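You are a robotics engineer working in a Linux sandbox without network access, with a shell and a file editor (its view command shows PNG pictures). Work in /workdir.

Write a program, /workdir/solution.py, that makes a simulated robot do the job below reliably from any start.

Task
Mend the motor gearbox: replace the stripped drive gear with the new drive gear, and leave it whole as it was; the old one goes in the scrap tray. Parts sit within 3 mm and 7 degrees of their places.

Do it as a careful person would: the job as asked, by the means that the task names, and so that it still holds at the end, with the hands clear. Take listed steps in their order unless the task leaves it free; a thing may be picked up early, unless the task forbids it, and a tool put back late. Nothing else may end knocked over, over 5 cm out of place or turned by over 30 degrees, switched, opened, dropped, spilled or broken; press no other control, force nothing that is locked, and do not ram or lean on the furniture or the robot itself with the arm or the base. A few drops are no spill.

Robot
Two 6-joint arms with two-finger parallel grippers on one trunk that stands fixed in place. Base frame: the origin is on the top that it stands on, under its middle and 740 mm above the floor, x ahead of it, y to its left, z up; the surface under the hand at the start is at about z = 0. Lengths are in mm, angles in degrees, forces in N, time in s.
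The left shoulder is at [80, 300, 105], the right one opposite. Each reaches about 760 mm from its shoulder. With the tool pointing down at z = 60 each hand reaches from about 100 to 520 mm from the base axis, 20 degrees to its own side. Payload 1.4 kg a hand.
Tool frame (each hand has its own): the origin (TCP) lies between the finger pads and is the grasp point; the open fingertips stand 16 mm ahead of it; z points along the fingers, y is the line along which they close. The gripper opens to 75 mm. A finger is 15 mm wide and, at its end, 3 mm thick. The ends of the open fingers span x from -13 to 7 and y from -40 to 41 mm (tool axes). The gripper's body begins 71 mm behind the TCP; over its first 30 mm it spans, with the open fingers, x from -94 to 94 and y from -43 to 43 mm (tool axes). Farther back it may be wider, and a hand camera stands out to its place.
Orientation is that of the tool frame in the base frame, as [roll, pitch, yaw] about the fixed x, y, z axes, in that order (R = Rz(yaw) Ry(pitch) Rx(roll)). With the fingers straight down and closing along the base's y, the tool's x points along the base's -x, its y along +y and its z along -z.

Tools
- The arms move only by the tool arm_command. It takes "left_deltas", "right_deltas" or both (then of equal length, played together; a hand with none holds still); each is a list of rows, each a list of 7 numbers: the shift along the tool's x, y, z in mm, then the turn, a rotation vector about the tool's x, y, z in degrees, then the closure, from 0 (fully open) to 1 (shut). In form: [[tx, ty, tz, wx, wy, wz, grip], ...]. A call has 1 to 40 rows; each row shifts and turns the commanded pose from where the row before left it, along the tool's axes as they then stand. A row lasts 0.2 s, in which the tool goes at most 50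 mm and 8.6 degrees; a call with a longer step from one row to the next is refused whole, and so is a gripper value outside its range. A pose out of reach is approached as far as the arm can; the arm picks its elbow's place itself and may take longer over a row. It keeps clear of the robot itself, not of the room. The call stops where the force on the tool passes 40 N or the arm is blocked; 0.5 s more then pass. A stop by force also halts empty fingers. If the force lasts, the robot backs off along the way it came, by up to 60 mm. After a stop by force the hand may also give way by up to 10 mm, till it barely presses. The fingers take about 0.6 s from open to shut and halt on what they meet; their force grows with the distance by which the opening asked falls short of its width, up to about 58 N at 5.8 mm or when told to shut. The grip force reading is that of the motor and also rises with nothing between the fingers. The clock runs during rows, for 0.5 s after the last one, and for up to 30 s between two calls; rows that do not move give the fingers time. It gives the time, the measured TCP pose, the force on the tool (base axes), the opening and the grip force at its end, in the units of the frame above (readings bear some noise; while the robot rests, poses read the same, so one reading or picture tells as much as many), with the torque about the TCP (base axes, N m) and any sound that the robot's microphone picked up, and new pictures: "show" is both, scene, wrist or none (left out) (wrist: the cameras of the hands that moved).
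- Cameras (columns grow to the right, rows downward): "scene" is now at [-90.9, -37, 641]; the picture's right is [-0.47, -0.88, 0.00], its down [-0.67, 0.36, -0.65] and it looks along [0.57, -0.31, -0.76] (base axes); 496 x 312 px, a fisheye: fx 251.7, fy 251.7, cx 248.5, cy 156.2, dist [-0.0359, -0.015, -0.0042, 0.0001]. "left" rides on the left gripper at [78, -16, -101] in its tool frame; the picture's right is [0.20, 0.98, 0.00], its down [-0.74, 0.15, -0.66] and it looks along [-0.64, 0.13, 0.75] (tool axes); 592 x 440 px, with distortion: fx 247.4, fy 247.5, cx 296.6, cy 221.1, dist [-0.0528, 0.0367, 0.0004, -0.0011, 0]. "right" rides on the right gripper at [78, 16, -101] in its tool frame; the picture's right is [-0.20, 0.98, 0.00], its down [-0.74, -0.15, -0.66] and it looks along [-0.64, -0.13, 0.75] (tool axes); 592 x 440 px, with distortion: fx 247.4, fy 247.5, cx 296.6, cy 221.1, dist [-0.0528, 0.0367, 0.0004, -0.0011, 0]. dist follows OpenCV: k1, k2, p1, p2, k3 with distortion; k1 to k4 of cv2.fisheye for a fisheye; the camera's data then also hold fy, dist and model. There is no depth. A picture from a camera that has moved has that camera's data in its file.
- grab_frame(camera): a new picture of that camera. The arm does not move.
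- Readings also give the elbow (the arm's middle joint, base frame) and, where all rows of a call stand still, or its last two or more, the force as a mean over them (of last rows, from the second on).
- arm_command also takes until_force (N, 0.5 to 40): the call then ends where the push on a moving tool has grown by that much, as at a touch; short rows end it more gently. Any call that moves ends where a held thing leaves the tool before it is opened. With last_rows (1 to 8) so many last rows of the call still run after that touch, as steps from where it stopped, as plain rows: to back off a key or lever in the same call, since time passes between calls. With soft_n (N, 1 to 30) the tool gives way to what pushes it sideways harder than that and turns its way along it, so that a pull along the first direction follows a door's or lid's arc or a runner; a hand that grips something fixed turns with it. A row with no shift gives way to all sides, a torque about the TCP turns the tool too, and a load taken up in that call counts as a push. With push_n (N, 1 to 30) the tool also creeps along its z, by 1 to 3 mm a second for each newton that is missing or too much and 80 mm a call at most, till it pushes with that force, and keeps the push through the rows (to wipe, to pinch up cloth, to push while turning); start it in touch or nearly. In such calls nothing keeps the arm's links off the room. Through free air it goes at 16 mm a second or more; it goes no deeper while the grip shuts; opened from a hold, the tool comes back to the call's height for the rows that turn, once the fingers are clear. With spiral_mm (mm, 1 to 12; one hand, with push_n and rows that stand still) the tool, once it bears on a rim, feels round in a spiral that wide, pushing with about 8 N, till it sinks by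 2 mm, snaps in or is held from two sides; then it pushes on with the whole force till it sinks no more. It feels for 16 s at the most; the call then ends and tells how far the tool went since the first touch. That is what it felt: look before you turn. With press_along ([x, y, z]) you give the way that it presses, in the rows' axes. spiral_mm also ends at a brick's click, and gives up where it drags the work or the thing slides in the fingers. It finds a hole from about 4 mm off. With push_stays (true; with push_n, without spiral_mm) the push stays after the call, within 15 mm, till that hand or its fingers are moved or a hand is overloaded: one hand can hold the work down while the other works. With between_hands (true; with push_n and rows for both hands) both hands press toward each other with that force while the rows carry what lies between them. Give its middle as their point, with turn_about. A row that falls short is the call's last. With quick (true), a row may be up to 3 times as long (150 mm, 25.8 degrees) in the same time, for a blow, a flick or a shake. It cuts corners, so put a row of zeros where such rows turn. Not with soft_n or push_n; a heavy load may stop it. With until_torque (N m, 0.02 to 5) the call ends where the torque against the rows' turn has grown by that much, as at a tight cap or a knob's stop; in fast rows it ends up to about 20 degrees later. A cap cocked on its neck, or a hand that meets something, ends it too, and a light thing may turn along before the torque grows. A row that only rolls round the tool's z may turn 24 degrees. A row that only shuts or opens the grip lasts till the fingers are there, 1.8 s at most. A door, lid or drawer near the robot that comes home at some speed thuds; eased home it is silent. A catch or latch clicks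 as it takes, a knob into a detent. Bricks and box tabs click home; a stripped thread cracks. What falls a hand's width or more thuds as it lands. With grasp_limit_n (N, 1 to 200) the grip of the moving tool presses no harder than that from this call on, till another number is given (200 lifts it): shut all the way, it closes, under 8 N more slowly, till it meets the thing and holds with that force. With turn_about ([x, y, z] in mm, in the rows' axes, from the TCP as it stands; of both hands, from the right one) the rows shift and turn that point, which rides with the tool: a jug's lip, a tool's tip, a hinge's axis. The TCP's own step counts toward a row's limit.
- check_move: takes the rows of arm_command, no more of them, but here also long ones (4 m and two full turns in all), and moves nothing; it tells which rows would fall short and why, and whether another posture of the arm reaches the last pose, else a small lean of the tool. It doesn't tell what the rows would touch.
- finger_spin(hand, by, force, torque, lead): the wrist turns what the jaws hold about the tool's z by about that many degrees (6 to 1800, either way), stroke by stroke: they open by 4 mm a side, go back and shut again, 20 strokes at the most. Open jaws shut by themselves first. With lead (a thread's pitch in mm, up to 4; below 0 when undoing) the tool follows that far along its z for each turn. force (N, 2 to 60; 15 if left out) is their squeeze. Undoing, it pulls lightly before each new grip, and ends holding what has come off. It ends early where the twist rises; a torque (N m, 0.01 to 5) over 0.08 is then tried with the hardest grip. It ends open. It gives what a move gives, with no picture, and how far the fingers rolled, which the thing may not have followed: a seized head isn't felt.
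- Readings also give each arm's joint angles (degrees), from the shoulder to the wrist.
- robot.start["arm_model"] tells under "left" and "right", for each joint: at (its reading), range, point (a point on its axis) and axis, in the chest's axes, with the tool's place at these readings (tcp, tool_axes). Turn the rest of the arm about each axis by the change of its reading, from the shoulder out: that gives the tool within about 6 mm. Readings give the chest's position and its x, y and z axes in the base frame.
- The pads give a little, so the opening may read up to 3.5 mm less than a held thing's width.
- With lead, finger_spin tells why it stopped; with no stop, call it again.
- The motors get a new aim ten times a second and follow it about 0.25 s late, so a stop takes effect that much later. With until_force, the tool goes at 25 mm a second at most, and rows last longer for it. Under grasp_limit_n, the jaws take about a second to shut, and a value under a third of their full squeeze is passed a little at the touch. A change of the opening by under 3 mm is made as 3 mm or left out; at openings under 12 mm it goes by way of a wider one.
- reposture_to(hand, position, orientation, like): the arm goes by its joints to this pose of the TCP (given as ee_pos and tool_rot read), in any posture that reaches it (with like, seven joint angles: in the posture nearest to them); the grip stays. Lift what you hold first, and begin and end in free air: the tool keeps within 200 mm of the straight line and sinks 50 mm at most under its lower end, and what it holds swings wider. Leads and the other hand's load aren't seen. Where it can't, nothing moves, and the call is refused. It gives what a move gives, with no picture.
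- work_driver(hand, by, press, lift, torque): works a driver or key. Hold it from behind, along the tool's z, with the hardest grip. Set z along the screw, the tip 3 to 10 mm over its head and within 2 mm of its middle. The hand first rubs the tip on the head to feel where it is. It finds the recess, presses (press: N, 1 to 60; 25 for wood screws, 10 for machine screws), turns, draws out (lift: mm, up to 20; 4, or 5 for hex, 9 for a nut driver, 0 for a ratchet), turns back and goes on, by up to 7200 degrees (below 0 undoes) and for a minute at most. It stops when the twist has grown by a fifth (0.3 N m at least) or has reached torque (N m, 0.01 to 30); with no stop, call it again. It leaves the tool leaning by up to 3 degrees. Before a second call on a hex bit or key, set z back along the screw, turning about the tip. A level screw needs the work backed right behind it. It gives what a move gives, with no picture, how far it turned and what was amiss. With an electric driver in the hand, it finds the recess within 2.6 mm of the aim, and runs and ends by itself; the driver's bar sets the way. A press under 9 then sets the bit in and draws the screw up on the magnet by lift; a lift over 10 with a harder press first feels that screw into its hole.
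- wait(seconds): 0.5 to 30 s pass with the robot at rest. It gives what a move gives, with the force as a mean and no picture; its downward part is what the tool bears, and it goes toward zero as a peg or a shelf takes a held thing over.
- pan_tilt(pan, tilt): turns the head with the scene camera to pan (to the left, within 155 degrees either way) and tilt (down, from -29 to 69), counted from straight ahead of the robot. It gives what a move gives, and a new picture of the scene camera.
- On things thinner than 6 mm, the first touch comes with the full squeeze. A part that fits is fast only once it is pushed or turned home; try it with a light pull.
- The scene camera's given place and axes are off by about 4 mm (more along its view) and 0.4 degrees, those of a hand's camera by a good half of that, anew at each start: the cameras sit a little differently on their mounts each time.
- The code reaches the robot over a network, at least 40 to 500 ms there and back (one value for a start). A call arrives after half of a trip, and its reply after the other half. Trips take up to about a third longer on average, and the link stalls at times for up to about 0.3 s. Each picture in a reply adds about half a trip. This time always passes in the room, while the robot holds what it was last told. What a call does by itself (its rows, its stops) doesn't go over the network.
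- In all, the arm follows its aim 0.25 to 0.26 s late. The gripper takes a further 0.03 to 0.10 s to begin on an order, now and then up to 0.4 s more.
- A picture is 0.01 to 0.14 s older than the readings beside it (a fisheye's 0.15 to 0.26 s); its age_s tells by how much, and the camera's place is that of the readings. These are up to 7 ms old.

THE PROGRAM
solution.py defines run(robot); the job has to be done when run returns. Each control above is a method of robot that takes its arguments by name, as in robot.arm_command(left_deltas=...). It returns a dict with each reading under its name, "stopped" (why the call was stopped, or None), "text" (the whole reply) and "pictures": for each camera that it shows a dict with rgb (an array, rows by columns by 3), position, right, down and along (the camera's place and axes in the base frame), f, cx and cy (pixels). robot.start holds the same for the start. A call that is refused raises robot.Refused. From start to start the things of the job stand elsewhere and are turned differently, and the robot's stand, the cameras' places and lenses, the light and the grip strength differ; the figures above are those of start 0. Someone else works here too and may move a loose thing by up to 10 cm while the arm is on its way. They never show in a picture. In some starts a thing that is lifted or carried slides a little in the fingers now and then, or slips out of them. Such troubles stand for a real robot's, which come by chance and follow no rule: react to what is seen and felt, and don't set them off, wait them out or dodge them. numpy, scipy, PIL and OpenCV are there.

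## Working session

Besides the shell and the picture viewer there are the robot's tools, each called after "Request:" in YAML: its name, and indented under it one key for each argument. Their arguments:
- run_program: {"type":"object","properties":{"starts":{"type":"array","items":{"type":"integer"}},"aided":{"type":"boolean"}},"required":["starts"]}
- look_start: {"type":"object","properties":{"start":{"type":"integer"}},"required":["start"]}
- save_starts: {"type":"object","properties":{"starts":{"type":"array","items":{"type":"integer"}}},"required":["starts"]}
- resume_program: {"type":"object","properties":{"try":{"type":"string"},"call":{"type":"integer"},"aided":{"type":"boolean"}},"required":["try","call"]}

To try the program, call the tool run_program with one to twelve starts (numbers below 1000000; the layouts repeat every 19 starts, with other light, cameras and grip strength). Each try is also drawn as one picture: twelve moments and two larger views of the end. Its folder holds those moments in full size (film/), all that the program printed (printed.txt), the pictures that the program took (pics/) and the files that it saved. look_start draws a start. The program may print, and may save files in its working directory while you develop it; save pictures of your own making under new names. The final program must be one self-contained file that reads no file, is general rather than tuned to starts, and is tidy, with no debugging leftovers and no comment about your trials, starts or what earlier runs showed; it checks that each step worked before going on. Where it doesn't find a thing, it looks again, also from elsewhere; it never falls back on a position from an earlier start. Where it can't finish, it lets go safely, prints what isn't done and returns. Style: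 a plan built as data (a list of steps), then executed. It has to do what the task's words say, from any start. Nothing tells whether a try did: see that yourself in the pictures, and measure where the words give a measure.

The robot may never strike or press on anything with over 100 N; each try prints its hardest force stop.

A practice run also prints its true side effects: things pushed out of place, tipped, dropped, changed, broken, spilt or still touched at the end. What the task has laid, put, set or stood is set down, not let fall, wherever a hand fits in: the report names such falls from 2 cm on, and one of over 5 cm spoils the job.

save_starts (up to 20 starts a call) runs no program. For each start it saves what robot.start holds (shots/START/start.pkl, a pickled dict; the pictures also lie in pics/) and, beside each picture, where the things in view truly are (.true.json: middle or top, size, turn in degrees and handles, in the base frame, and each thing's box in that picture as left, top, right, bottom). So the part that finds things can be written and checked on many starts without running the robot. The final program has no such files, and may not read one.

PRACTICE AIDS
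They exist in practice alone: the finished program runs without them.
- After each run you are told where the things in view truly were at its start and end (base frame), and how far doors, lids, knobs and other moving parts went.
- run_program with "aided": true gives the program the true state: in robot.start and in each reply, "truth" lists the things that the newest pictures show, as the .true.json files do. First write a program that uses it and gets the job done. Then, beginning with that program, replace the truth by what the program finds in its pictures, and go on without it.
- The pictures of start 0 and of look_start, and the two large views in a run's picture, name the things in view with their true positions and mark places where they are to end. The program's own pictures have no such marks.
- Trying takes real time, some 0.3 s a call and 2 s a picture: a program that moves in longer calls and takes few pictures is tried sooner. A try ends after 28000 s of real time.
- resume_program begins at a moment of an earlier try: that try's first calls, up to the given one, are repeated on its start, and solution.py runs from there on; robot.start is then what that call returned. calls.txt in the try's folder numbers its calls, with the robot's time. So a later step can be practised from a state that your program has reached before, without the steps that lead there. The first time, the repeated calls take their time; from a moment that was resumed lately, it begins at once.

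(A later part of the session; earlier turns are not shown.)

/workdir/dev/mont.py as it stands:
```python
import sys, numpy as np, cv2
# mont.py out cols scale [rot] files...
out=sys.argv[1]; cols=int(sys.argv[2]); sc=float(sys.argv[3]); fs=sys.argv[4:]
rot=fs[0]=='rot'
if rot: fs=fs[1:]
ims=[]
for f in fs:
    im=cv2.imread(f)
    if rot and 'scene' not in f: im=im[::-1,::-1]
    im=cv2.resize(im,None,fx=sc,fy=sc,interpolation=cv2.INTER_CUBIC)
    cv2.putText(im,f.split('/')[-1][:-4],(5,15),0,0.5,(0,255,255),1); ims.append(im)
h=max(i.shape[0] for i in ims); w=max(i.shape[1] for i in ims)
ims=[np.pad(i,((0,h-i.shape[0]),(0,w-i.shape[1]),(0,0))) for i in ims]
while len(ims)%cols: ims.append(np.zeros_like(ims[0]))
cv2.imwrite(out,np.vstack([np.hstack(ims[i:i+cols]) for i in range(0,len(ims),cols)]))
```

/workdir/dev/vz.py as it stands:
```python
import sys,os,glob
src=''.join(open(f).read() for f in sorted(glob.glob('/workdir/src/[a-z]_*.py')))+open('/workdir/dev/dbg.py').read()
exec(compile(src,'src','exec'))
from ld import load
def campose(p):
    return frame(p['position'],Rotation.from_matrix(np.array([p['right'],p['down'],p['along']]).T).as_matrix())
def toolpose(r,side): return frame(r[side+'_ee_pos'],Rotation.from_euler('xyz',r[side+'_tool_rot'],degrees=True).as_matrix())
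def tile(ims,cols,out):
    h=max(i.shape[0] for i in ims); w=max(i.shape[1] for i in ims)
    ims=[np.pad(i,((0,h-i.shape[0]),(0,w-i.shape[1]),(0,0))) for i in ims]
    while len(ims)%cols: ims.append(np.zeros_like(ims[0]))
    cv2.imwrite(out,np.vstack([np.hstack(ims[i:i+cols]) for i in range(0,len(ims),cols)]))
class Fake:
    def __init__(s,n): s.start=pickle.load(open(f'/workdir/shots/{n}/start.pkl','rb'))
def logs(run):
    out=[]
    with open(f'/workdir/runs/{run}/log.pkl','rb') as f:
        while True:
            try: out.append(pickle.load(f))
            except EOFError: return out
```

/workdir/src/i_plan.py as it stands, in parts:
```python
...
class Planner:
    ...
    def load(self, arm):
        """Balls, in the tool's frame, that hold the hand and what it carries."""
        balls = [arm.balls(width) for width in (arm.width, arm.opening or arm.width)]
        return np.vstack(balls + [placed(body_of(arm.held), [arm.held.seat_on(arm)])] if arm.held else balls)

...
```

Request:
run_program:
  starts: [102,103,104,105,106,107,108,109,110,111,112,113]

```text
start 102: the program ran to its end; ended at 781 s after 192 calls; force stops 0; side effects: none; picture: runs/029_start102/film.png
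truly, at the start (base frame, mm): drill gear case middle [236.0, 152.0, 51.0], turned -105.0 degrees; drive gear middle [388.0, -52.0, 22.0], turned -106.0 degrees; armature middle [233.0, 139.0, 125.0], turned -105.0 degrees; field coil middle [233.0, 139.0, 136.0], turned -105.0 degrees; gear cover middle [236.0, 152.0, 86.0], turned -105.0 degrees; scrap top [335.0, -196.0, 4.0], turned -87.0 degrees; scrap tray middle [335.0, -196.0, 14.0], turned -87.0 degrees; strip-down board middle [302.0, 417.0, 33.0], turned -68.0 degrees; gearbox leaflet middle [596.0, 183.0, 133.0], turned -94.0 degrees; spares board middle [393.0, -53.0, 13.0], turned -106.0 degrees
truly, at the end (base frame, mm): drill gear case middle [236.0, 152.0, 51.0], turned -105.0 degrees; armature middle [233.0, 139.0, 125.0], turned -109.0 degrees; field coil middle [232.0, 139.0, 136.0], turned -101.0 degrees; gear cover middle [236.0, 152.0, 86.0], turned -105.0 degrees; stripped drive gear middle [337.0, -197.0, 9.0], turned -144.0 degrees; scrap top [335.0, -196.0, 4.0], turned -87.0 degrees; strip-down board middle [302.0, 417.0, 33.0], turned -68.0 degrees; scrap tray middle [335.0, -196.0, 14.0], turned -87.0 degrees; spares board middle [393.0, -53.0, 13.0], turned -106.0 degrees
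move ratchet to case: the ratchet slipped from the fingers
Done.

start 103: the program ran to its end; ended at 880 s after 206 calls; force stops 0; side effects: none; picture: runs/029_start103/film.png
truly, at the start (base frame, mm): drill gear case middle [316.0, 153.0, 51.0], turned -107.0 degrees; drive gear middle [274.0, -7.0, 22.0], turned -87.0 degrees; armature middle [312.0, 140.0, 125.0], turned -107.0 degrees; field coil middle [312.0, 140.0, 136.0], turned -107.0 degrees; gear cover middle [316.0, 153.0, 86.0], turned -107.0 degrees; scrap top [280.0, -172.0, 4.0], turned -89.0 degrees; strip-down board middle [311.0, 412.0, 33.0], turned -91.0 degrees; scrap tray middle [280.0, -172.0, 14.0], turned -89.0 degrees; gearbox leaflet middle [556.0, 96.0, 133.0], turned -93.0 degrees; spares board middle [279.0, -7.0, 13.0], turned -87.0 degrees
truly, at the end (base frame, mm): drill gear case middle [316.0, 153.0, 51.0], turned -107.0 degrees; armature middle [312.0, 140.0, 125.0], turned -107.0 degrees; field coil middle [312.0, 141.0, 136.0], turned -108.0 degrees; gear cover middle [316.0, 153.0, 86.0], turned -106.0 degrees; stripped drive gear middle [280.0, -173.0, 9.0], turned -145.0 degrees; scrap top [280.0, -172.0, 4.0], turned -89.0 degrees; strip-down board middle [311.0, 412.0, 33.0], turned -91.0 degrees; scrap tray middle [280.0, -172.0, 14.0], turned -89.0 degrees; spares board middle [279.0, -7.0, 13.0], turned -87.0 degrees
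Done.

start 104: the program ran to its end; ended at 823 s after 203 calls; force stops 0; side effects: none; picture: runs/029_start104/film.png
truly, at the start (base frame, mm): drill gear case middle [287.0, 115.0, 51.0], turned -116.0 degrees; drive gear middle [338.0, -41.0, 22.0], turned -89.0 degrees; armature middle [281.0, 104.0, 125.0], turned -116.0 degrees; field coil middle [281.0, 104.0, 136.0], turned -116.0 degrees; gear cover middle [287.0, 115.0, 86.0], turned -116.0 degrees; scrap top [410.0, -209.0, 4.0], turned -96.0 degrees; scrap tray middle [410.0, -209.0, 14.0], turned -96.0 degrees; strip-down board middle [270.0, 414.0, 33.0], turned -96.0 degrees; gearbox leaflet middle [572.0, 127.0, 133.0], turned -96.0 degrees; spares board middle [343.0, -41.0, 13.0], turned -89.0 degrees
truly, at the end (base frame, mm): drill gear case middle [287.0, 115.0, 51.0], turned -116.0 degrees; armature middle [281.0, 104.0, 125.0], turned -115.0 degrees; field coil middle [280.0, 104.0, 136.0], turned -117.0 degrees; gear cover middle [287.0, 115.0, 86.0], turned -116.0 degrees; stripped drive gear middle [410.0, -210.0, 9.0], turned -162.0 degrees; scrap top [410.0, -209.0, 4.0], turned -96.0 degrees; strip-down board middle [270.0, 414.0, 33.0], turned -96.0 degrees; scrap tray middle [410.0, -209.0, 14.0], turned -96.0 degrees; spares board middle [343.0, -41.0, 13.0], turned -89.0 degrees
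move ratchet to case: the ratchet is not where it was
Done.

start 105: the program ran to its end; ended at 799 s after 198 calls; force stops 0; side effects: none; picture: runs/029_start105/film.png
truly, at the start (base frame, mm): drill gear case middle [360.0, 145.0, 51.0], turned -89.0 degrees; drive gear middle [335.0, -1.0, 22.0], turned -99.0 degrees; armature middle [360.0, 132.0, 125.0], turned -89.0 degrees; field coil middle [360.0, 132.0, 136.0], turned -89.0 degrees; gear cover middle [360.0, 145.0, 86.0], turned -89.0 degrees; scrap top [265.0, -177.0, 4.0], turned -56.0 degrees; gearbox leaflet middle [560.0, 175.0, 133.0], turned -90.0 degrees; strip-down board middle [294.0, 444.0, 33.0], turned -108.0 degrees; scrap tray middle [265.0, -177.0, 14.0], turned -56.0 degrees; spares board middle [340.0, -2.0, 13.0], turned -99.0 degrees
truly, at the end (base frame, mm): drill gear case middle [360.0, 145.0, 51.0], turned -89.0 degrees; armature middle [360.0, 131.0, 125.0], turned -90.0 degrees; field coil middle [360.0, 131.0, 136.0], turned -89.0 degrees; gear cover middle [360.0, 145.0, 86.0], turned -89.0 degrees; stripped drive gear middle [266.0, -179.0, 9.0], turned -130.0 degrees; scrap top [265.0, -177.0, 4.0], turned -56.0 degrees; strip-down board middle [293.0, 444.0, 33.0], turned -108.0 degrees; scrap tray middle [265.0, -177.0, 14.0], turned -56.0 degrees; spares board middle [340.0, -2.0, 13.0], turned -99.0 degrees
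Done.

start 106: the program ran to its end; ended at 830 s after 205 calls; force stops 0; side effects: none; picture: runs/029_start106/film.png
truly, at the start (base frame, mm): drill gear case middle [398.0, 135.0, 51.0], turned -113.0 degrees; drive gear middle [375.0, -62.0, 22.0], turned -89.0 degrees; armature middle [393.0, 123.0, 125.0], turned -113.0 degrees; field coil middle [393.0, 123.0, 136.0], turned -113.0 degrees; gear cover middle [398.0, 135.0, 86.0], turned -113.0 degrees; scrap top [292.0, -204.0, 4.0], turned -92.0 degrees; scrap tray middle [292.0, -204.0, 14.0], turned -92.0 degrees; strip-down board middle [265.0, 378.0, 33.0], turned -91.0 degrees; gearbox leaflet middle [592.0, 182.0, 133.0], turned -88.0 degrees; spares board middle [380.0, -62.0, 13.0], turned -89.0 degrees
truly, at the end (base frame, mm): drill gear case middle [398.0, 135.0, 51.0], turned -113.0 degrees; armature middle [393.0, 123.0, 125.0], turned -114.0 degrees; field coil middle [392.0, 123.0, 136.0], turned -114.0 degrees; gear cover middle [398.0, 135.0, 86.0], turned -112.0 degrees; stripped drive gear middle [291.0, -204.0, 9.0], turned -155.0 degrees; scrap top [292.0, -204.0, 4.0], turned -92.0 degrees; strip-down board middle [265.0, 378.0, 33.0], turned -91.0 degrees; scrap tray middle [292.0, -204.0, 14.0], turned -92.0 degrees; spares board middle [380.0, -61.0, 13.0], turned -89.0 degrees
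Done.

start 107: the program ran to its end; ended at 901 s after 208 calls; force stops 0; side effects: none; picture: runs/029_start107/film.png
truly, at the start (base frame, mm): drill gear case middle [354.0, 109.0, 51.0], turned -131.0 degrees; drive gear middle [337.0, -58.0, 22.0], turned -88.0 degrees; armature middle [345.0, 99.0, 125.0], turned -131.0 degrees; field coil middle [345.0, 99.0, 136.0], turned -131.0 degrees; gear cover middle [354.0, 109.0, 86.0], turned -131.0 degrees; scrap top [354.0, -200.0, 4.0], turned -64.0 degrees; scrap tray middle [354.0, -200.0, 14.0], turned -64.0 degrees; strip-down board middle [267.0, 411.0, 33.0], turned -75.0 degrees; gearbox leaflet middle [596.0, 192.0, 133.0], turned -87.0 degrees; spares board middle [342.0, -58.0, 13.0], turned -88.0 degrees
truly, at the end (base frame, mm): drill gear case middle [354.0, 109.0, 51.0], turned -131.0 degrees; armature middle [345.0, 99.0, 125.0], turned -131.0 degrees; field coil middle [345.0, 99.0, 136.0], turned -132.0 degrees; gear cover middle [354.0, 109.0, 86.0], turned -131.0 degrees; stripped drive gear middle [354.0, -202.0, 9.0], turned -166.0 degrees; scrap top [357.0, -204.0, 4.0], turned -63.0 degrees; strip-down board middle [267.0, 411.0, 33.0], turned -75.0 degrees; scrap tray middle [357.0, -204.0, 14.0], turned -63.0 degrees; spares board middle [342.0, -57.0, 13.0], turned -88.0 degrees
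Done.

start 108: the program ran to its end; ended at 1061 s after 262 calls; force stops 0; side effects: none; picture: runs/029_start108/film.png
truly, at the start (base frame, mm): drill gear case middle [360.0, 108.0, 51.0], turned -107.0 degrees; drive gear middle [353.0, -47.0, 22.0], turned -99.0 degrees; armature middle [356.0, 95.0, 125.0], turned -107.0 degrees; field coil middle [356.0, 95.0, 136.0], turned -107.0 degrees; gear cover middle [360.0, 108.0, 86.0], turned -107.0 degrees; scrap top [409.0, -194.0, 4.0], turned -115.0 degrees; scrap tray middle [409.0, -194.0, 14.0], turned -115.0 degrees; strip-down board middle [299.0, 380.0, 33.0], turned -114.0 degrees; gearbox leaflet middle [577.0, 210.0, 133.0], turned -89.0 degrees; spares board middle [358.0, -47.0, 13.0], turned -99.0 degrees
truly, at the end (base frame, mm): drill gear case middle [360.0, 108.0, 51.0], turned -107.0 degrees; armature middle [356.0, 95.0, 125.0], turned -107.0 degrees; field coil middle [357.0, 95.0, 136.0], turned -110.0 degrees; gear cover middle [360.0, 108.0, 86.0], turned -107.0 degrees; stripped drive gear middle [408.0, -197.0, 9.0], turned -143.0 degrees; scrap top [409.0, -194.0, 4.0], turned -115.0 degrees; strip-down board middle [299.0, 380.0, 33.0], turned -114.0 degrees; scrap tray middle [409.0, -194.0, 14.0], turned -115.0 degrees; spares board middle [358.0, -47.0, 13.0], turned -99.0 degrees
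move coil to board: the coil slipped from the fingers
move coil to board: the coil slipped from the fingers
move coil to board: the right hand fell short
Done.

start 109: the program ran to its end; ended at 757 s after 207 calls; force stops 0; side effects: none; picture: runs/029_start109/film.png
truly, at the start (base frame, mm): drill gear case middle [405.0, 115.0, 51.0], turned -59.0 degrees; drive gear middle [367.0, -50.0, 22.0], turned -92.0 degrees; armature middle [412.0, 104.0, 125.0], turned -59.0 degrees; field coil middle [412.0, 104.0, 136.0], turned -59.0 degrees; gear cover middle [405.0, 115.0, 86.0], turned -59.0 degrees; scrap top [414.0, -214.0, 4.0], turned -77.0 degrees; scrap tray middle [414.0, -214.0, 14.0], turned -77.0 degrees; strip-down board middle [277.0, 389.0, 33.0], turned -91.0 degrees; gearbox leaflet middle [613.0, 171.0, 133.0], turned -91.0 degrees; spares board middle [372.0, -50.0, 13.0], turned -92.0 degrees
truly, at the end (base frame, mm): drill gear case middle [405.0, 115.0, 51.0], turned -59.0 degrees; armature middle [412.0, 104.0, 125.0], turned -58.0 degrees; field coil middle [412.0, 105.0, 136.0], turned -58.0 degrees; gear cover middle [405.0, 115.0, 86.0], turned -56.0 degrees; stripped drive gear middle [413.0, -214.0, 9.0], turned -96.0 degrees; scrap top [414.0, -214.0, 4.0], turned -77.0 degrees; strip-down board middle [277.0, 389.0, 33.0], turned -91.0 degrees; scrap tray middle [414.0, -214.0, 14.0], turned -77.0 degrees; spares board middle [372.0, -50.0, 13.0], turned -92.0 degrees
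Done.

start 110: the program ran to its end; ended at 775 s after 204 calls; force stops 0; side effects: none; picture: runs/029_start110/film.png
truly, at the start (base frame, mm): drill gear case middle [252.0, 35.0, 51.0], turned -89.0 degrees; drive gear middle [321.0, -126.0, 22.0], turned -119.0 degrees; armature middle [252.0, 22.0, 125.0], turned -89.0 degrees; field coil middle [252.0, 22.0, 136.0], turned -89.0 degrees; gear cover middle [252.0, 35.0, 86.0], turned -89.0 degrees; scrap top [373.0, -314.0, 4.0], turned -120.0 degrees; scrap tray middle [373.0, -314.0, 14.0], turned -120.0 degrees; strip-down board middle [298.0, 270.0, 33.0], turned -96.0 degrees; spares board middle [326.0, -128.0, 13.0], turned -119.0 degrees; gearbox leaflet middle [583.0, -22.0, 133.0], turned -97.0 degrees
truly, at the end (base frame, mm): drill gear case middle [252.0, 35.0, 51.0], turned -89.0 degrees; armature middle [252.0, 22.0, 125.0], turned -90.0 degrees; field coil middle [251.0, 22.0, 136.0], turned -89.0 degrees; gear cover middle [252.0, 35.0, 86.0], turned -89.0 degrees; stripped drive gear middle [370.0, -312.0, 9.0], turned -152.0 degrees; scrap top [373.0, -314.0, 4.0], turned -120.0 degrees; scrap tray middle [373.0, -314.0, 14.0], turned -120.0 degrees; strip-down board middle [298.0, 270.0, 33.0], turned -96.0 degrees; spares board middle [325.0, -129.0, 13.0], turned -119.0 degrees
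Done.

start 111: the program ran to its end; ended at 862 s after 222 calls; force stops 0; side effects: none; picture: runs/029_start111/film.png
truly, at the start (base frame, mm): drill gear case middle [422.0, 149.0, 51.0], turned -102.0 degrees; drive gear middle [385.0, -41.0, 22.0], turned -112.0 degrees; armature middle [419.0, 136.0, 125.0], turned -102.0 degrees; field coil middle [419.0, 136.0, 136.0], turned -102.0 degrees; gear cover middle [422.0, 149.0, 86.0], turned -102.0 degrees; scrap top [328.0, -190.0, 4.0], turned -102.0 degrees; scrap tray middle [328.0, -190.0, 14.0], turned -102.0 degrees; strip-down board middle [307.0, 430.0, 33.0], turned -104.0 degrees; gearbox leaflet middle [610.0, 125.0, 133.0], turned -90.0 degrees; spares board middle [389.0, -43.0, 13.0], turned -112.0 degrees
truly, at the end (base frame, mm): drill gear case middle [422.0, 149.0, 51.0], turned -102.0 degrees; armature middle [419.0, 136.0, 125.0], turned -102.0 degrees; field coil middle [419.0, 136.0, 136.0], turned -102.0 degrees; gear cover middle [422.0, 149.0, 86.0], turned -101.0 degrees; stripped drive gear middle [328.0, -188.0, 9.0], turned -142.0 degrees; scrap top [328.0, -190.0, 4.0], turned -102.0 degrees; strip-down board middle [307.0, 430.0, 33.0], turned -104.0 degrees; scrap tray middle [328.0, -190.0, 14.0], turned -102.0 degrees; spares board middle [389.0, -42.0, 13.0], turned -113.0 degrees
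Done.

start 112: the program ran to its end; ended at 780 s after 200 calls; force stops 0; side effects: none; picture: runs/029_start112/film.png
truly, at the start (base frame, mm): drill gear case middle [364.0, 176.0, 51.0], turned -57.0 degrees; drive gear middle [327.0, 1.0, 22.0], turned -105.0 degrees; armature middle [371.0, 165.0, 125.0], turned -57.0 degrees; field coil middle [371.0, 165.0, 136.0], turned -57.0 degrees; gear cover middle [364.0, 176.0, 86.0], turned -57.0 degrees; scrap top [294.0, -156.0, 4.0], turned -107.0 degrees; gearbox leaflet middle [560.0, 175.0, 133.0], turned -90.0 degrees; scrap tray middle [294.0, -156.0, 14.0], turned -107.0 degrees; strip-down board middle [254.0, 431.0, 33.0], turned -86.0 degrees; spares board middle [332.0, 0.0, 13.0], turned -105.0 degrees
truly, at the end (base frame, mm): drill gear case middle [364.0, 176.0, 51.0], turned -57.0 degrees; armature middle [371.0, 165.0, 125.0], turned -57.0 degrees; field coil middle [371.0, 165.0, 136.0], turned -57.0 degrees; gear cover middle [364.0, 176.0, 86.0], turned -57.0 degrees; stripped drive gear middle [294.0, -158.0, 9.0], turned -99.0 degrees; scrap top [294.0, -156.0, 4.0], turned -107.0 degrees; strip-down board middle [254.0, 431.0, 33.0], turned -86.0 degrees; scrap tray middle [294.0, -156.0, 14.0], turned -107.0 degrees; spares board middle [331.0, 0.0, 13.0], turned -105.0 degrees
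Done.

start 113: the program ran to its end; ended at 732 s after 198 calls; force stops 0; side effects: none; picture: runs/029_start113/film.png
truly, at the start (base frame, mm): drill gear case middle [254.0, 136.0, 51.0], turned -85.0 degrees; drive gear middle [325.0, -56.0, 22.0], turned -94.0 degrees; armature middle [255.0, 123.0, 125.0], turned -85.0 degrees; field coil middle [255.0, 123.0, 136.0], turned -85.0 degrees; gear cover middle [254.0, 136.0, 86.0], turned -85.0 degrees; scrap top [349.0, -231.0, 4.0], turned -104.0 degrees; scrap tray middle [349.0, -231.0, 14.0], turned -104.0 degrees; strip-down board middle [355.0, 428.0, 33.0], turned -98.0 degrees; spares board middle [330.0, -56.0, 13.0], turned -94.0 degrees; gearbox leaflet middle [613.0, 113.0, 133.0], turned -90.0 degrees
truly, at the end (base frame, mm): drill gear case middle [254.0, 136.0, 51.0], turned -85.0 degrees; armature middle [255.0, 122.0, 125.0], turned -86.0 degrees; field coil middle [254.0, 122.0, 136.0], turned -91.0 degrees; gear cover middle [254.0, 136.0, 86.0], turned -85.0 degrees; stripped drive gear middle [348.0, -231.0, 9.0], turned -137.0 degrees; scrap top [349.0, -231.0, 4.0], turned -104.0 degrees; scrap tray middle [349.0, -231.0, 14.0], turned -104.0 degrees; strip-down board middle [355.0, 428.0, 33.0], turned -98.0 degrees; spares board middle [330.0, -56.0, 13.0], turned -94.0 degrees
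Done.
```

```bash
cd /workdir/dev; export OMP_NUM_THREADS=1; export PYTHONPATH=.:$PYTHONPATH; cat stack.py | head -40; python stack.py /tmp/stack.png ../runs/029_*
```

```text
# stack.py OUT RUNS... : the last pictures of the open spindle
import sys,glob,json,re,numpy as np,cv2
from vz import upright,carry,tile
from pl import truth
ims=[]
for run in sys.argv[2:]:
    n=int(run.split('start')[-1]); t=truth(n%19)['drill gear case']; top=carry(upright(*t['centre'][:2],t['yaw']),(-13,0,88)); hits=[]
    for f in sorted(glob.glob(run+'/pics/*_left.json')+glob.glob(run+'/pics/*_right.json'),key=lambda f:int(re.findall(r'(\d+)_[lr]',f)[-1]))[60:]:
        j=json.load(open(f)); R=np.array([j['right'],j['down'],j['along']]); p=R@(top-j['position'])
        if p[2]<20 or np.linalg.norm(p)>260: continue
        u=np.array([j['cx'],j['cy']])+j['f']*p[:2]/p[2]
        if not(30<u[0]<560 and 30<u[1]<410): continue
        im=cv2.imread(f[:-4]+'png'); r=int(55*j['f']/np.linalg.norm(p)); c=cv2.getRectSubPix(im,(2*r,2*r),tuple(map(float,u))); c=cv2.resize(c,(260,260),interpolation=cv2.INTER_CUBIC)[::-1,::-1].copy()
        m=c[60:170,80:180].astype(int); blue=((m[...,0]-m[...,2]>55)&(m[...,0]>110)).sum()
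        if blue>150: hits.append((f,c))
    f,c=hits[-1]; cv2.putText(c,'%d %s'%(n,f.split('/')[-1][:-5]),(4,16),0,0.5,(0,255,255),1); ims.append(c)
tile(ims,4,sys.argv[1])
```

View /tmp/stack.png

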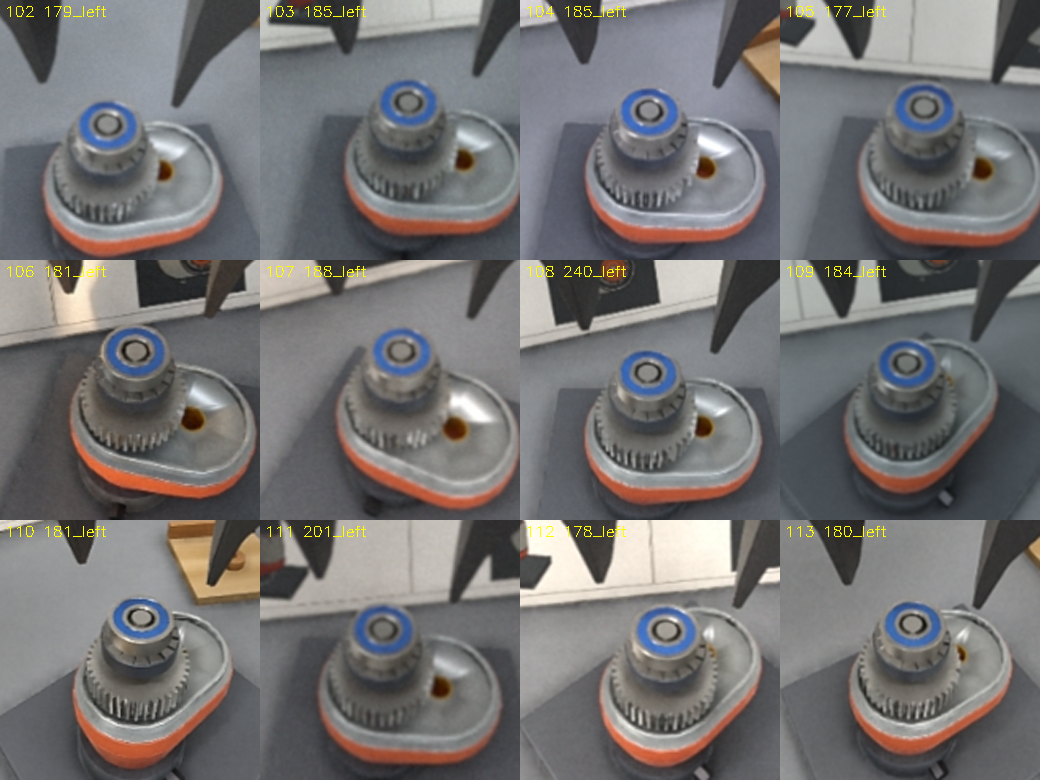

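View /workdir/runs/029_start108/film.png

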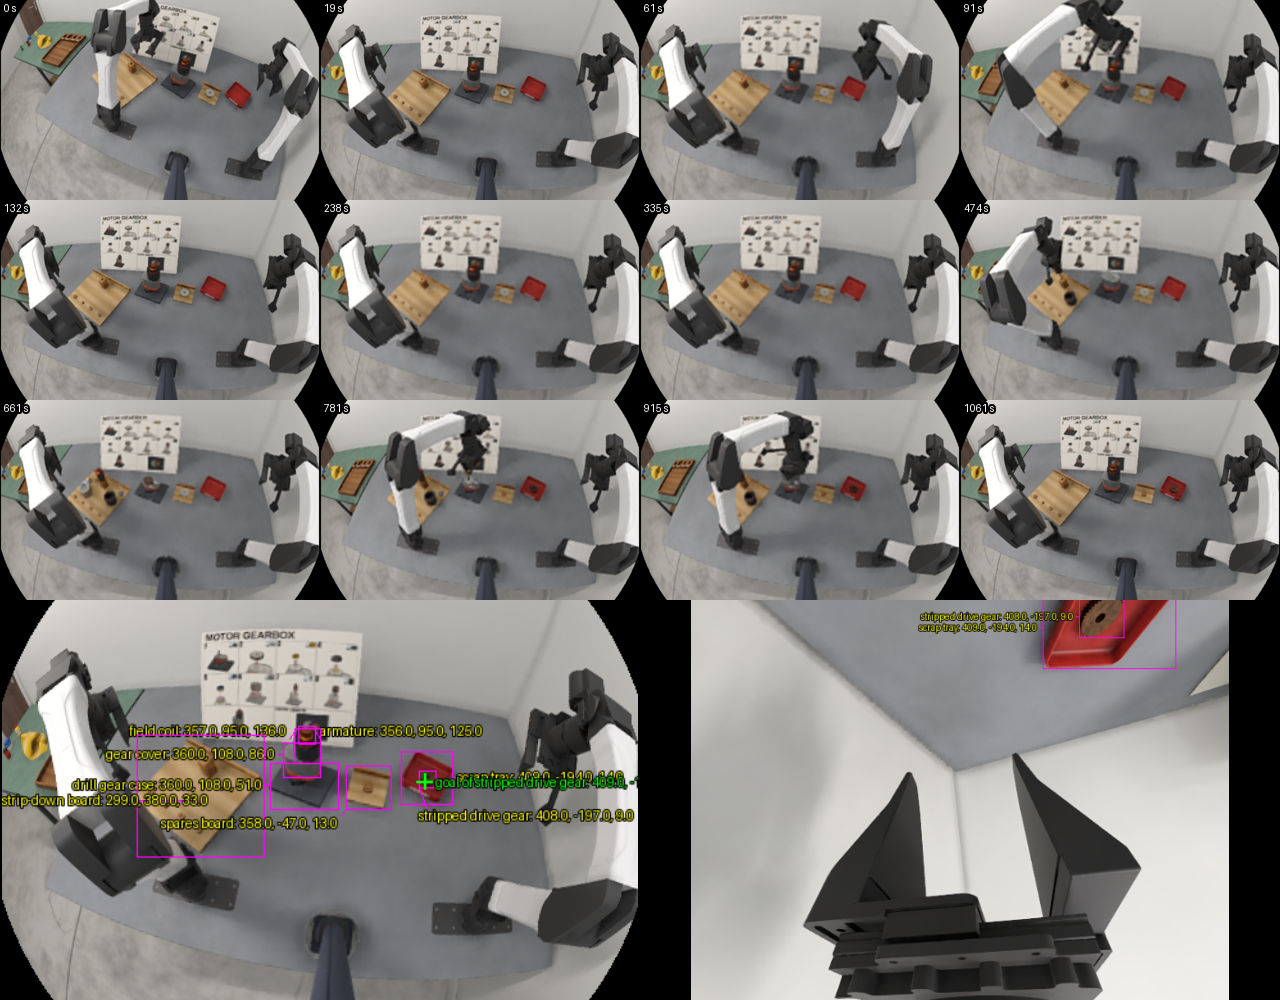

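```bash
cd /workdir; cp solution.py old/solution_good3.py; sed -n 20,100p runs/029_start108/calls.txt | cut -c1-200; grep -n "fell short" -B25 -A8 src/f_arm.py
```

```text
20 90.6 s arm_command
21 95.0 s arm_command
22 97.6 s arm_command
23 99.2 s arm_command
24 100.7 s arm_command
25 103.4 s arm_command
26 105.4 s arm_command
27 106.9 s arm_command
28 108.7 s arm_command
29 118.0 s arm_command
30 131.1 s arm_command
31 132.2 s pan_tilt
32 132.4 s grab_frame
33 148.0 s arm_command
34 166.9 s arm_command
35 194.1 s arm_command
36 196.8 s arm_command
37 200.3 s arm_command
38 202.3 s arm_command
39 204.1 s arm_command
40 206.2 s arm_command
41 208.6 s arm_command
42 210.1 s arm_command
43 211.7 s arm_command
44 222.7 s arm_command
45 238.1 s arm_command
46 239.2 s pan_tilt
47 239.3 s grab_frame
48 254.0 s arm_command
49 274.3 s arm_command
50 301.9 s arm_command
51 334.8 s arm_command
52 339.8 s arm_command
53 342.6 s arm_command
54 344.8 s arm_command
55 348.6 s arm_command
56 351.5 s arm_command
57 353.7 s arm_command
58 355.9 s arm_command
59 358.2 s arm_command
60 361.7 s arm_command
61 370.2 s arm_command
62 377.4 s arm_command
63 381.0 s arm_command
64 385.2 s arm_command
65 387.4 s arm_command
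66 389.4 s arm_command
67 396.5 s arm_command
68 399.8 s arm_command
69 401.6 s arm_command
70 403.7 s arm_command
71 406.0 s arm_command
72 416.5 s arm_command
73 419.3 s arm_command
74 424.5 s arm_command
75 426.4 s arm_command
76 428.2 s arm_command
77 431.2 s arm_command
78 433.3 s arm_command
79 435.4 s arm_command
80 445.0 s arm_command
81 450.0 s arm_command
82 452.5 s arm_command
83 456.0 s arm_command
84 457.7 s arm_command
85 460.0 s arm_command
86 463.1 s arm_command
87 470.7 s arm_command
88 473.1 s arm_command
89 474.3 s arm_command
90 475.9 s arm_command
91 477.9 s arm_command
92 479.6 s arm_command
93 482.2 s arm_command
94 484.1 s arm_command
95 486.5 s arm_command
96 494.7 s arm_command
97 498.0 s arm_command
98 500.4 s arm_command
99 502.9 s arm_command
100 515.0 s arm_command
131-        self.picture = reply["pictures"].get(side)
132-        self.snapped |= "snap" in reply["text"]
133-        if before is not None:
134-            self.belief.fade(self.slack, 0.97 * np.exp(-np.abs(self.joints - before) / SLACK_TRAVEL), SLACK_DOUBT)
135-
136-    def send(self, aims, look):
137-        """Plays commanded poses, one to a row."""
138-        closure = float(np.clip(1 - self.opening / FULL_WIDTH, 0, 1))
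139-        for first in range(0, len(aims), 40):
140-            poses = [self.aim, *aims[first:first + 40]]
141-            steps = (inverse(before) @ after for before, after in zip(poses, poses[1:]))
142-            rows = [[*step[:3, 3].tolist(), *turn_of(step[:3, :3]).tolist(), closure] for step in steps]
143-            try:
144-                reply = self.robot.arm_command(**{f"{self.side}_deltas": rows},
145-                                               show="wrist" if look and first + 40 >= len(aims) else "none")
146-            except self.robot.Refused as refusal:
147-                raise Mishap(f"a move of the {self.side} hand was refused: {refusal}") from refusal
148-            self.note(reply)
149-            stopped, short = reply["stopped"], "out of reach" in reply["text"]
150-            self.aim = self.reading if stopped else self.slack_aim() if short else poses[-1]
151-            if self.slipped():
152-                raise Mishap(f"the {self.held.name} slipped from the fingers")
153-            if stopped:
154-                raise Blocked(f"the {self.side} hand halted: {stopped}")
155-            if short:
156:                raise Mishap(f"the {self.side} hand fell short")
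157-
158-    def slipped(self):
159-        return self.held is not None and abs(self.width - self.held_width) > 3.5
160-
161-    def bear(self, weight):
162-        """From now on the hand bears about this weight."""
163-        self.servo.fade(self.load, 0.0, 0.2 * weight)
164-        self.servo.mean[self.load] = weight
```

```bash
cd /workdir; ls runs/029_start108/pics | grep png | sed -n 18,62p | tr '\n' ' '; python - <<'EOF'
import json,glob
for f in sorted(glob.glob('/workdir/runs/029_start108/pics/*.json'))[18:62]:
    j=json.load(open(f)); print(f.split('/')[-1], [round(x) for x in j['position']], [round(x,2) for x in j['along']])
EOF
```

```text
022_left.png 023_left.png 025_left.png 027_left.png 028_left.png 030_left.png 031_left.png 032_left.png 034_left.png 036_left.png 037_left.png 041_scene.png 042_scene.png 043_left.png 045_left.png 047_left.png 049_left.png 050_left.png 051_left.png 052_left.png 053_left.png 055_left.png 057_left.png 058_left.png 062_scene.png 063_scene.png 064_left.png 066_left.png 068_left.png 072_right.png 073_right.png 074_right.png 075_right.png 076_right.png 077_right.png 079_right.png 080_right.png 081_right.png 082_right.png 083_right.png 085_right.png 086_right.png 088_right.png 089_right.png 090_right.png 023_left.json [240, 238, 249] [0.6, -0.52, -0.61]
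025_left.json [243, 150, 282] [0.87, -0.41, -0.27]
027_left.json [245, 150, 181] [0.87, -0.41, -0.26]
028_left.json [245, 150, 182] [0.87, -0.41, -0.26]
030_left.json [244, 150, 182] [0.87, -0.41, -0.27]
031_left.json [245, 152, 183] [0.87, -0.41, -0.27]
032_left.json [244, 152, 184] [0.87, -0.41, -0.27]
034_left.json [250, 147, 240] [0.88, -0.42, -0.2]
036_left.json [250, 148, 273] [0.88, -0.43, -0.19]
037_left.json [187, 190, 252] [0.73, -0.31, -0.6]
041_scene.json [-90, 9, 631] [0.54, 0.07, -0.84]
042_scene.json [-90, 9, 631] [0.54, 0.07, -0.84]
043_left.json [219, 164, 264] [0.8, -0.36, -0.49]
045_left.json [208, 48, 264] [0.83, 0.3, -0.48]
047_left.json [242, 151, 278] [0.87, -0.41, -0.27]
049_left.json [242, 151, 280] [0.87, -0.41, -0.26]
050_left.json [244, 150, 183] [0.87, -0.41, -0.27]
051_left.json [244, 150, 183] [0.87, -0.41, -0.27]
052_left.json [243, 150, 184] [0.87, -0.41, -0.27]
053_left.json [243, 150, 184] [0.87, -0.41, -0.26]
055_left.json [249, 146, 250] [0.89, -0.42, -0.2]
057_left.json [249, 146, 271] [0.89, -0.42, -0.19]
058_left.json [186, 189, 251] [0.74, -0.32, -0.6]
062_scene.json [-90, 9, 631] [0.54, 0.07, -0.84]
063_scene.json [-90, 9, 631] [0.54, 0.07, -0.84]
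064_left.json [221, 166, 262] [0.8, -0.36, -0.48]
066_left.json [208, 48, 264] [0.83, 0.3, -0.48]
068_left.json [310, 247, 280] [0.32, -0.89, -0.31]
072_right.json [264, 10, 274] [0.72, 0.68, -0.14]
073_right.json [257, 12, 274] [0.71, 0.69, -0.15]
074_right.json [253, 10, 276] [0.72, 0.68, -0.14]
075_right.json [252, 11, 180] [0.72, 0.68, -0.13]
076_right.json [253, 12, 181] [0.73, 0.67, -0.13]
077_right.json [255, 11, 180] [0.73, 0.68, -0.12]
079_right.json [254, 12, 180] [0.73, 0.67, -0.12]
080_right.json [254, 12, 181] [0.73, 0.67, -0.12]
081_right.json [257, 12, 276] [0.73, 0.67, -0.12]
082_right.json [215, 152, 262] [0.53, 0.83, 0.2]
083_right.json [117, -102, 105] [0.56, 0.82, -0.14]
085_right.json [120, -100, 76] [0.56, 0.82, -0.14]
086_right.json [119, -98, 69] [0.56, 0.82, -0.12]
088_right.json [118, -100, 112] [0.56, 0.82, -0.11]
089_right.json [119, -98, 115] [0.56, 0.82, -0.13]
090_right.json [118, -97, 68] [0.56, 0.82, -0.14]
```

```bash
cd /workdir/dev; P=../runs/029_start108/pics; python mont.py /tmp/m.png 4 0.8 rot $P/032_left.png $P/034_left.png $P/036_left.png $P/037_left.png $P/053_left.png $P/055_left.png $P/057_left.png $P/068_left.png $P/072_right.png $P/081_right.png $P/082_right.png $P/086_right.png; sed -n 1,135p ../src/f_arm.py
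```

```text
# ----------------------------------------------------------------------------- arms

class Mishap(Exception):
    """Something did not go as planned; another try may succeed."""


class Blocked(Mishap):
    """A hand, or what it holds, is held up on its way."""


class Stuck(Exception):
    """The job cannot go on."""


FINGER = np.array([(-50.9, 2.2, -35), (-17.8, 0, 2.2), (-5.3, 0, 16), (5.1, 0, 16),  # its outline, y from the pad
                   (5.7, 2.6, 16.2), (5.9, 7.4, -11.4), (6.1, 20.5, -43)])
FINGERTIP = -5.3, 5.7  # its ends along the tool's x
FINGER_HULLS = (np.array([(-17.8, 0, 2.2), (-5.3, 0, 16), (5.7, 0, 16), (5.7, 2.6, 16.2), (-5.3, 2.6, 16),
                          (5.9, 7.4, -11.4), (5.9, 0, -11.4), (-30, 0, -11.4), (-30, 3, -11.4)]),
                np.array([(5.9, 7.4, -11.4), (5.9, 0, -11.4), (-30, 0, -11.4), (-30, 3, -11.4),
                          (6.3, 26, -56), (6.3, 0, -56), (-66, 0, -56), (-66, 6, -56)]))
PALM = np.array([(x, y, z) for x in (-70, 14) for y in (-70, 70) for z in (-140, -50)], float)
FINGER_BALLS = np.array([(4, 1.5, 14.5, 4.5), (-4, 1.5, 14.5, 4.5), (2, 3, 2, 7), (-14, 2, 2, 6),
                         (1, 5, -14, 10), (-13, 4, -14, 9), (-28, 3, -14, 8), (-4, 10, -35, 16), (-25, 8, -35, 14),
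                         (-45, 4, -35, 12), (-4, 13, -60, 20), (-28, 12, -60, 19), (-52, 11, -57, 19),
                         (-74, 10, -62, 18), (-92, 10, -66, 16)])
BODY_BALLS = np.array([*((x, y, -82, 24) for x in (-80, -54, -28, -2) for y in (-28, 0, 28)),
                       (-44, 0, -125, 45), (-50, 0, -175, 55), (25, 0, -110, 20), (50, 0, -106, 22)])
WRIST = (-45, 0, -165)  # in the tool's frame
FULL_WIDTH = 75.0
JOINTS = [0, 1, 3, 4, 5, 6]
OFFSET_DOUBT = (0.6, 0.7, 0.7, 2.5, 2.2, 2.2)  # degrees between the motors' readings and the links
SLACK_DOUBT = np.array((0.18, 0.12, 0.15, 0.2, 0.2, 0.2))  # and the part of that which comes and goes
SLACK_TRAVEL = np.array((0.6, 15, 15, 15, 1, 1))  # degrees of a joint's motion in which its slack changes
FRICTION = (0.16, 0.41, 0.5, 0.38, 0.25, 0.25)  # degrees by which a joint trails its command
RESERVE = (0, 0, 0, 1.2, 0, 0)  # degrees of a joint's range that are kept for the lead of its command under a load
SMALL_TIPS = np.arange(0, 8, 0.5)  # degrees by which a pose may be missed at the end of a joint's range
STIFFNESS = np.array((80, 80, 80, 10, 10, 10))  # N m a radian
ASTRAY, CONTACT = 5.5, 6.0  # mm by which a hand misses its goal, and N that push on it, when something holds it up


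class Arm:
    """One arm: where its tool truly is, and how to get it to a true pose in spite of its soft joints."""

    def __init__(self, robot, side, belief):
        self.robot, self.side, self.belief = robot, side, belief
        model, chest = robot.start["arm_model"][side], np.array(robot.start["chest position"])
        self.rest, self.limits = np.array(model["at"])[JOINTS], np.array(model["range"])[JOINTS]
        self.points, self.axes = np.array(model["point"])[JOINTS] + chest, unit(np.array(model["axis"])[JOINTS])
        self.tip = frame(model["tcp"] + chest, Rotation.from_matrix(np.array(model["tool_axes"]).T).as_matrix())
        self.outward = 1 if side == "left" else -1
        self.mount = frame((78, -16 * self.outward, -99.5),
                           turn((0, 0, 90 - 11.72 * self.outward)) @ turn((-41.05, 0, 0)))
        self.offsets, self.shift = belief.add(OFFSET_DOUBT), belief.add((3, 3, 3))
        self.tilt, self.reach, self.slack = belief.add((0.6, 0.6)), belief.add((1, 1, 1)), belief.add(SLACK_DOUBT)
        self.servo = Belief()
        self.friction, self.droop, self.load = (self.servo.add(doubt) for doubt in ([0.1] * 6, [0.15] * 6, [0.0]))
        self.servo.mean[self.friction] = FRICTION
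        self.joints, self.opening = None, FULL_WIDTH
        self.held, self.held_width, self.spread = None, 0.0, FULL_WIDTH  # and the opening that lets it go
        self.offers, self.snapped, self.held_up = False, False, False
        self.note(robot.start)
        self.aim = self.reading
        self.lever = self.chain(self.joints)[1][:3]

    def chain(self, joints):
        """The tool's pose at these joint angles, and its motion for a degree of each."""
        pose, points, axes = np.eye(4), np.empty((6, 3)), np.empty((6, 3))
        for i, (point, axis) in enumerate(zip(self.points, self.axes)):
            points[i], axes[i] = pose[:3, :3] @ point + pose[:3, 3], pose[:3, :3] @ axis
            rotation = turn(axis * (joints[i] - self.rest[i]))
            pose = pose @ frame(point - rotation @ point, rotation)
        pose = pose @ self.tip
        return pose, np.vstack([np.radians(cross(axes, pose[:3, 3] - points)).T, axes.T])

    def solve(self, pose, joints):
        """The joint angles of a pose, from near `joints`; None where there are none."""
        scale = np.array((1, 1, 1, 3, 3, 3))
        for _ in range(25):
            reached, motion = self.chain(joints)
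            miss, motion = scale * gap_between(reached, pose), scale[:, None] * motion
            if np.linalg.norm(miss) < 0.01:
                return joints
            step = np.linalg.solve(motion.T @ motion + 0.003 * np.eye(6), motion.T @ miss)
            joints = joints + step * min(1, 25 / np.abs(step).max())
        return None

    def errors(self, state):
        """What takes the readings to the truth: joint offsets, a frame before the arm and one after it."""
        tilt = nudge(np.r_[0, 0, 0, state[self.tilt], 0])
        foot = frame(self.tip[:3, 3] + state[self.shift] - self.lever @ state[self.offsets])
        return state[self.offsets] + state[self.slack], foot @ tilt @ frame(-self.tip[:3, 3]), frame(state[self.reach])

    def pose(self, state=None, joints=None):
        offsets, before, after = self.errors(self.belief.mean if state is None else state)
        return before @ self.chain((self.joints if joints is None else joints) + offsets)[0] @ after

    def blocks(self):
        return np.r_[self.offsets, self.shift, self.tilt, self.reach, self.slack]

    def joints_for(self, pose, near=None, margin=1.0, tips=(0,)):
        """The readings at which the tool truly has this pose, tipped outward by the first of `tips` that will do."""
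        course = self.polar(pose[:3, 3])[0]
        if near is None:
            swing = self.polar(carry(pose, WRIST))[0]
            wrist = turn((0, 0, -swing)) @ pose[:3, :3] @ tool_axes(0, 90).T
            pitch, yaw, roll = Rotation.from_matrix(wrist).as_euler("YXZ", degrees=True)
            near = np.array((0, 15, 100, 65 + pitch, 90, 0)) + self.outward * np.array((-swing, 0, 0, 0, yaw, roll))
        offsets, before, after = self.errors(self.belief.mean)
        for tip in tips:
            tipped = frame(pose[:3, 3], turn(-tip * bearing(course + 90)) @ pose[:3, :3])
            joints = self.solve(inverse(before) @ tipped @ inverse(after), near + offsets)
            if joints is not None and (np.abs(joints - offsets - self.limits.mean(axis=1))
                                       < np.ptp(self.limits, axis=1) / 2 - RESERVE - margin).all():
                return joints - offsets
        return None

    def polar(self, point):
        """A point's heading from the arm's foot, and its distance."""
        away = point[:2] - self.points[0, :2]
        return heading(away), float(np.linalg.norm(away))

    def note(self, reply):
        side, before = self.side, self.joints
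        self.reading = frame(reply[f"{side}_ee_pos"],
                             Rotation.from_euler("xyz", reply[f"{side}_tool_rot"], degrees=True).as_matrix())
        rough = np.array(reply[f"{side}_joint angles"])[JOINTS]
        fine = self.solve(self.reading, rough)
        self.joints = rough if fine is None else fine
        self.width, self.force = reply[f"{side}_grip_width"], np.array(reply[f"{side}_contact_force"])
        self.picture = reply["pictures"].get(side)
        self.snapped |= "snap" in reply["text"]
        if before is not None:
            self.belief.fade(self.slack, 0.97 * np.exp(-np.abs(self.joints - before) / SLACK_TRAVEL), SLACK_DOUBT)
```

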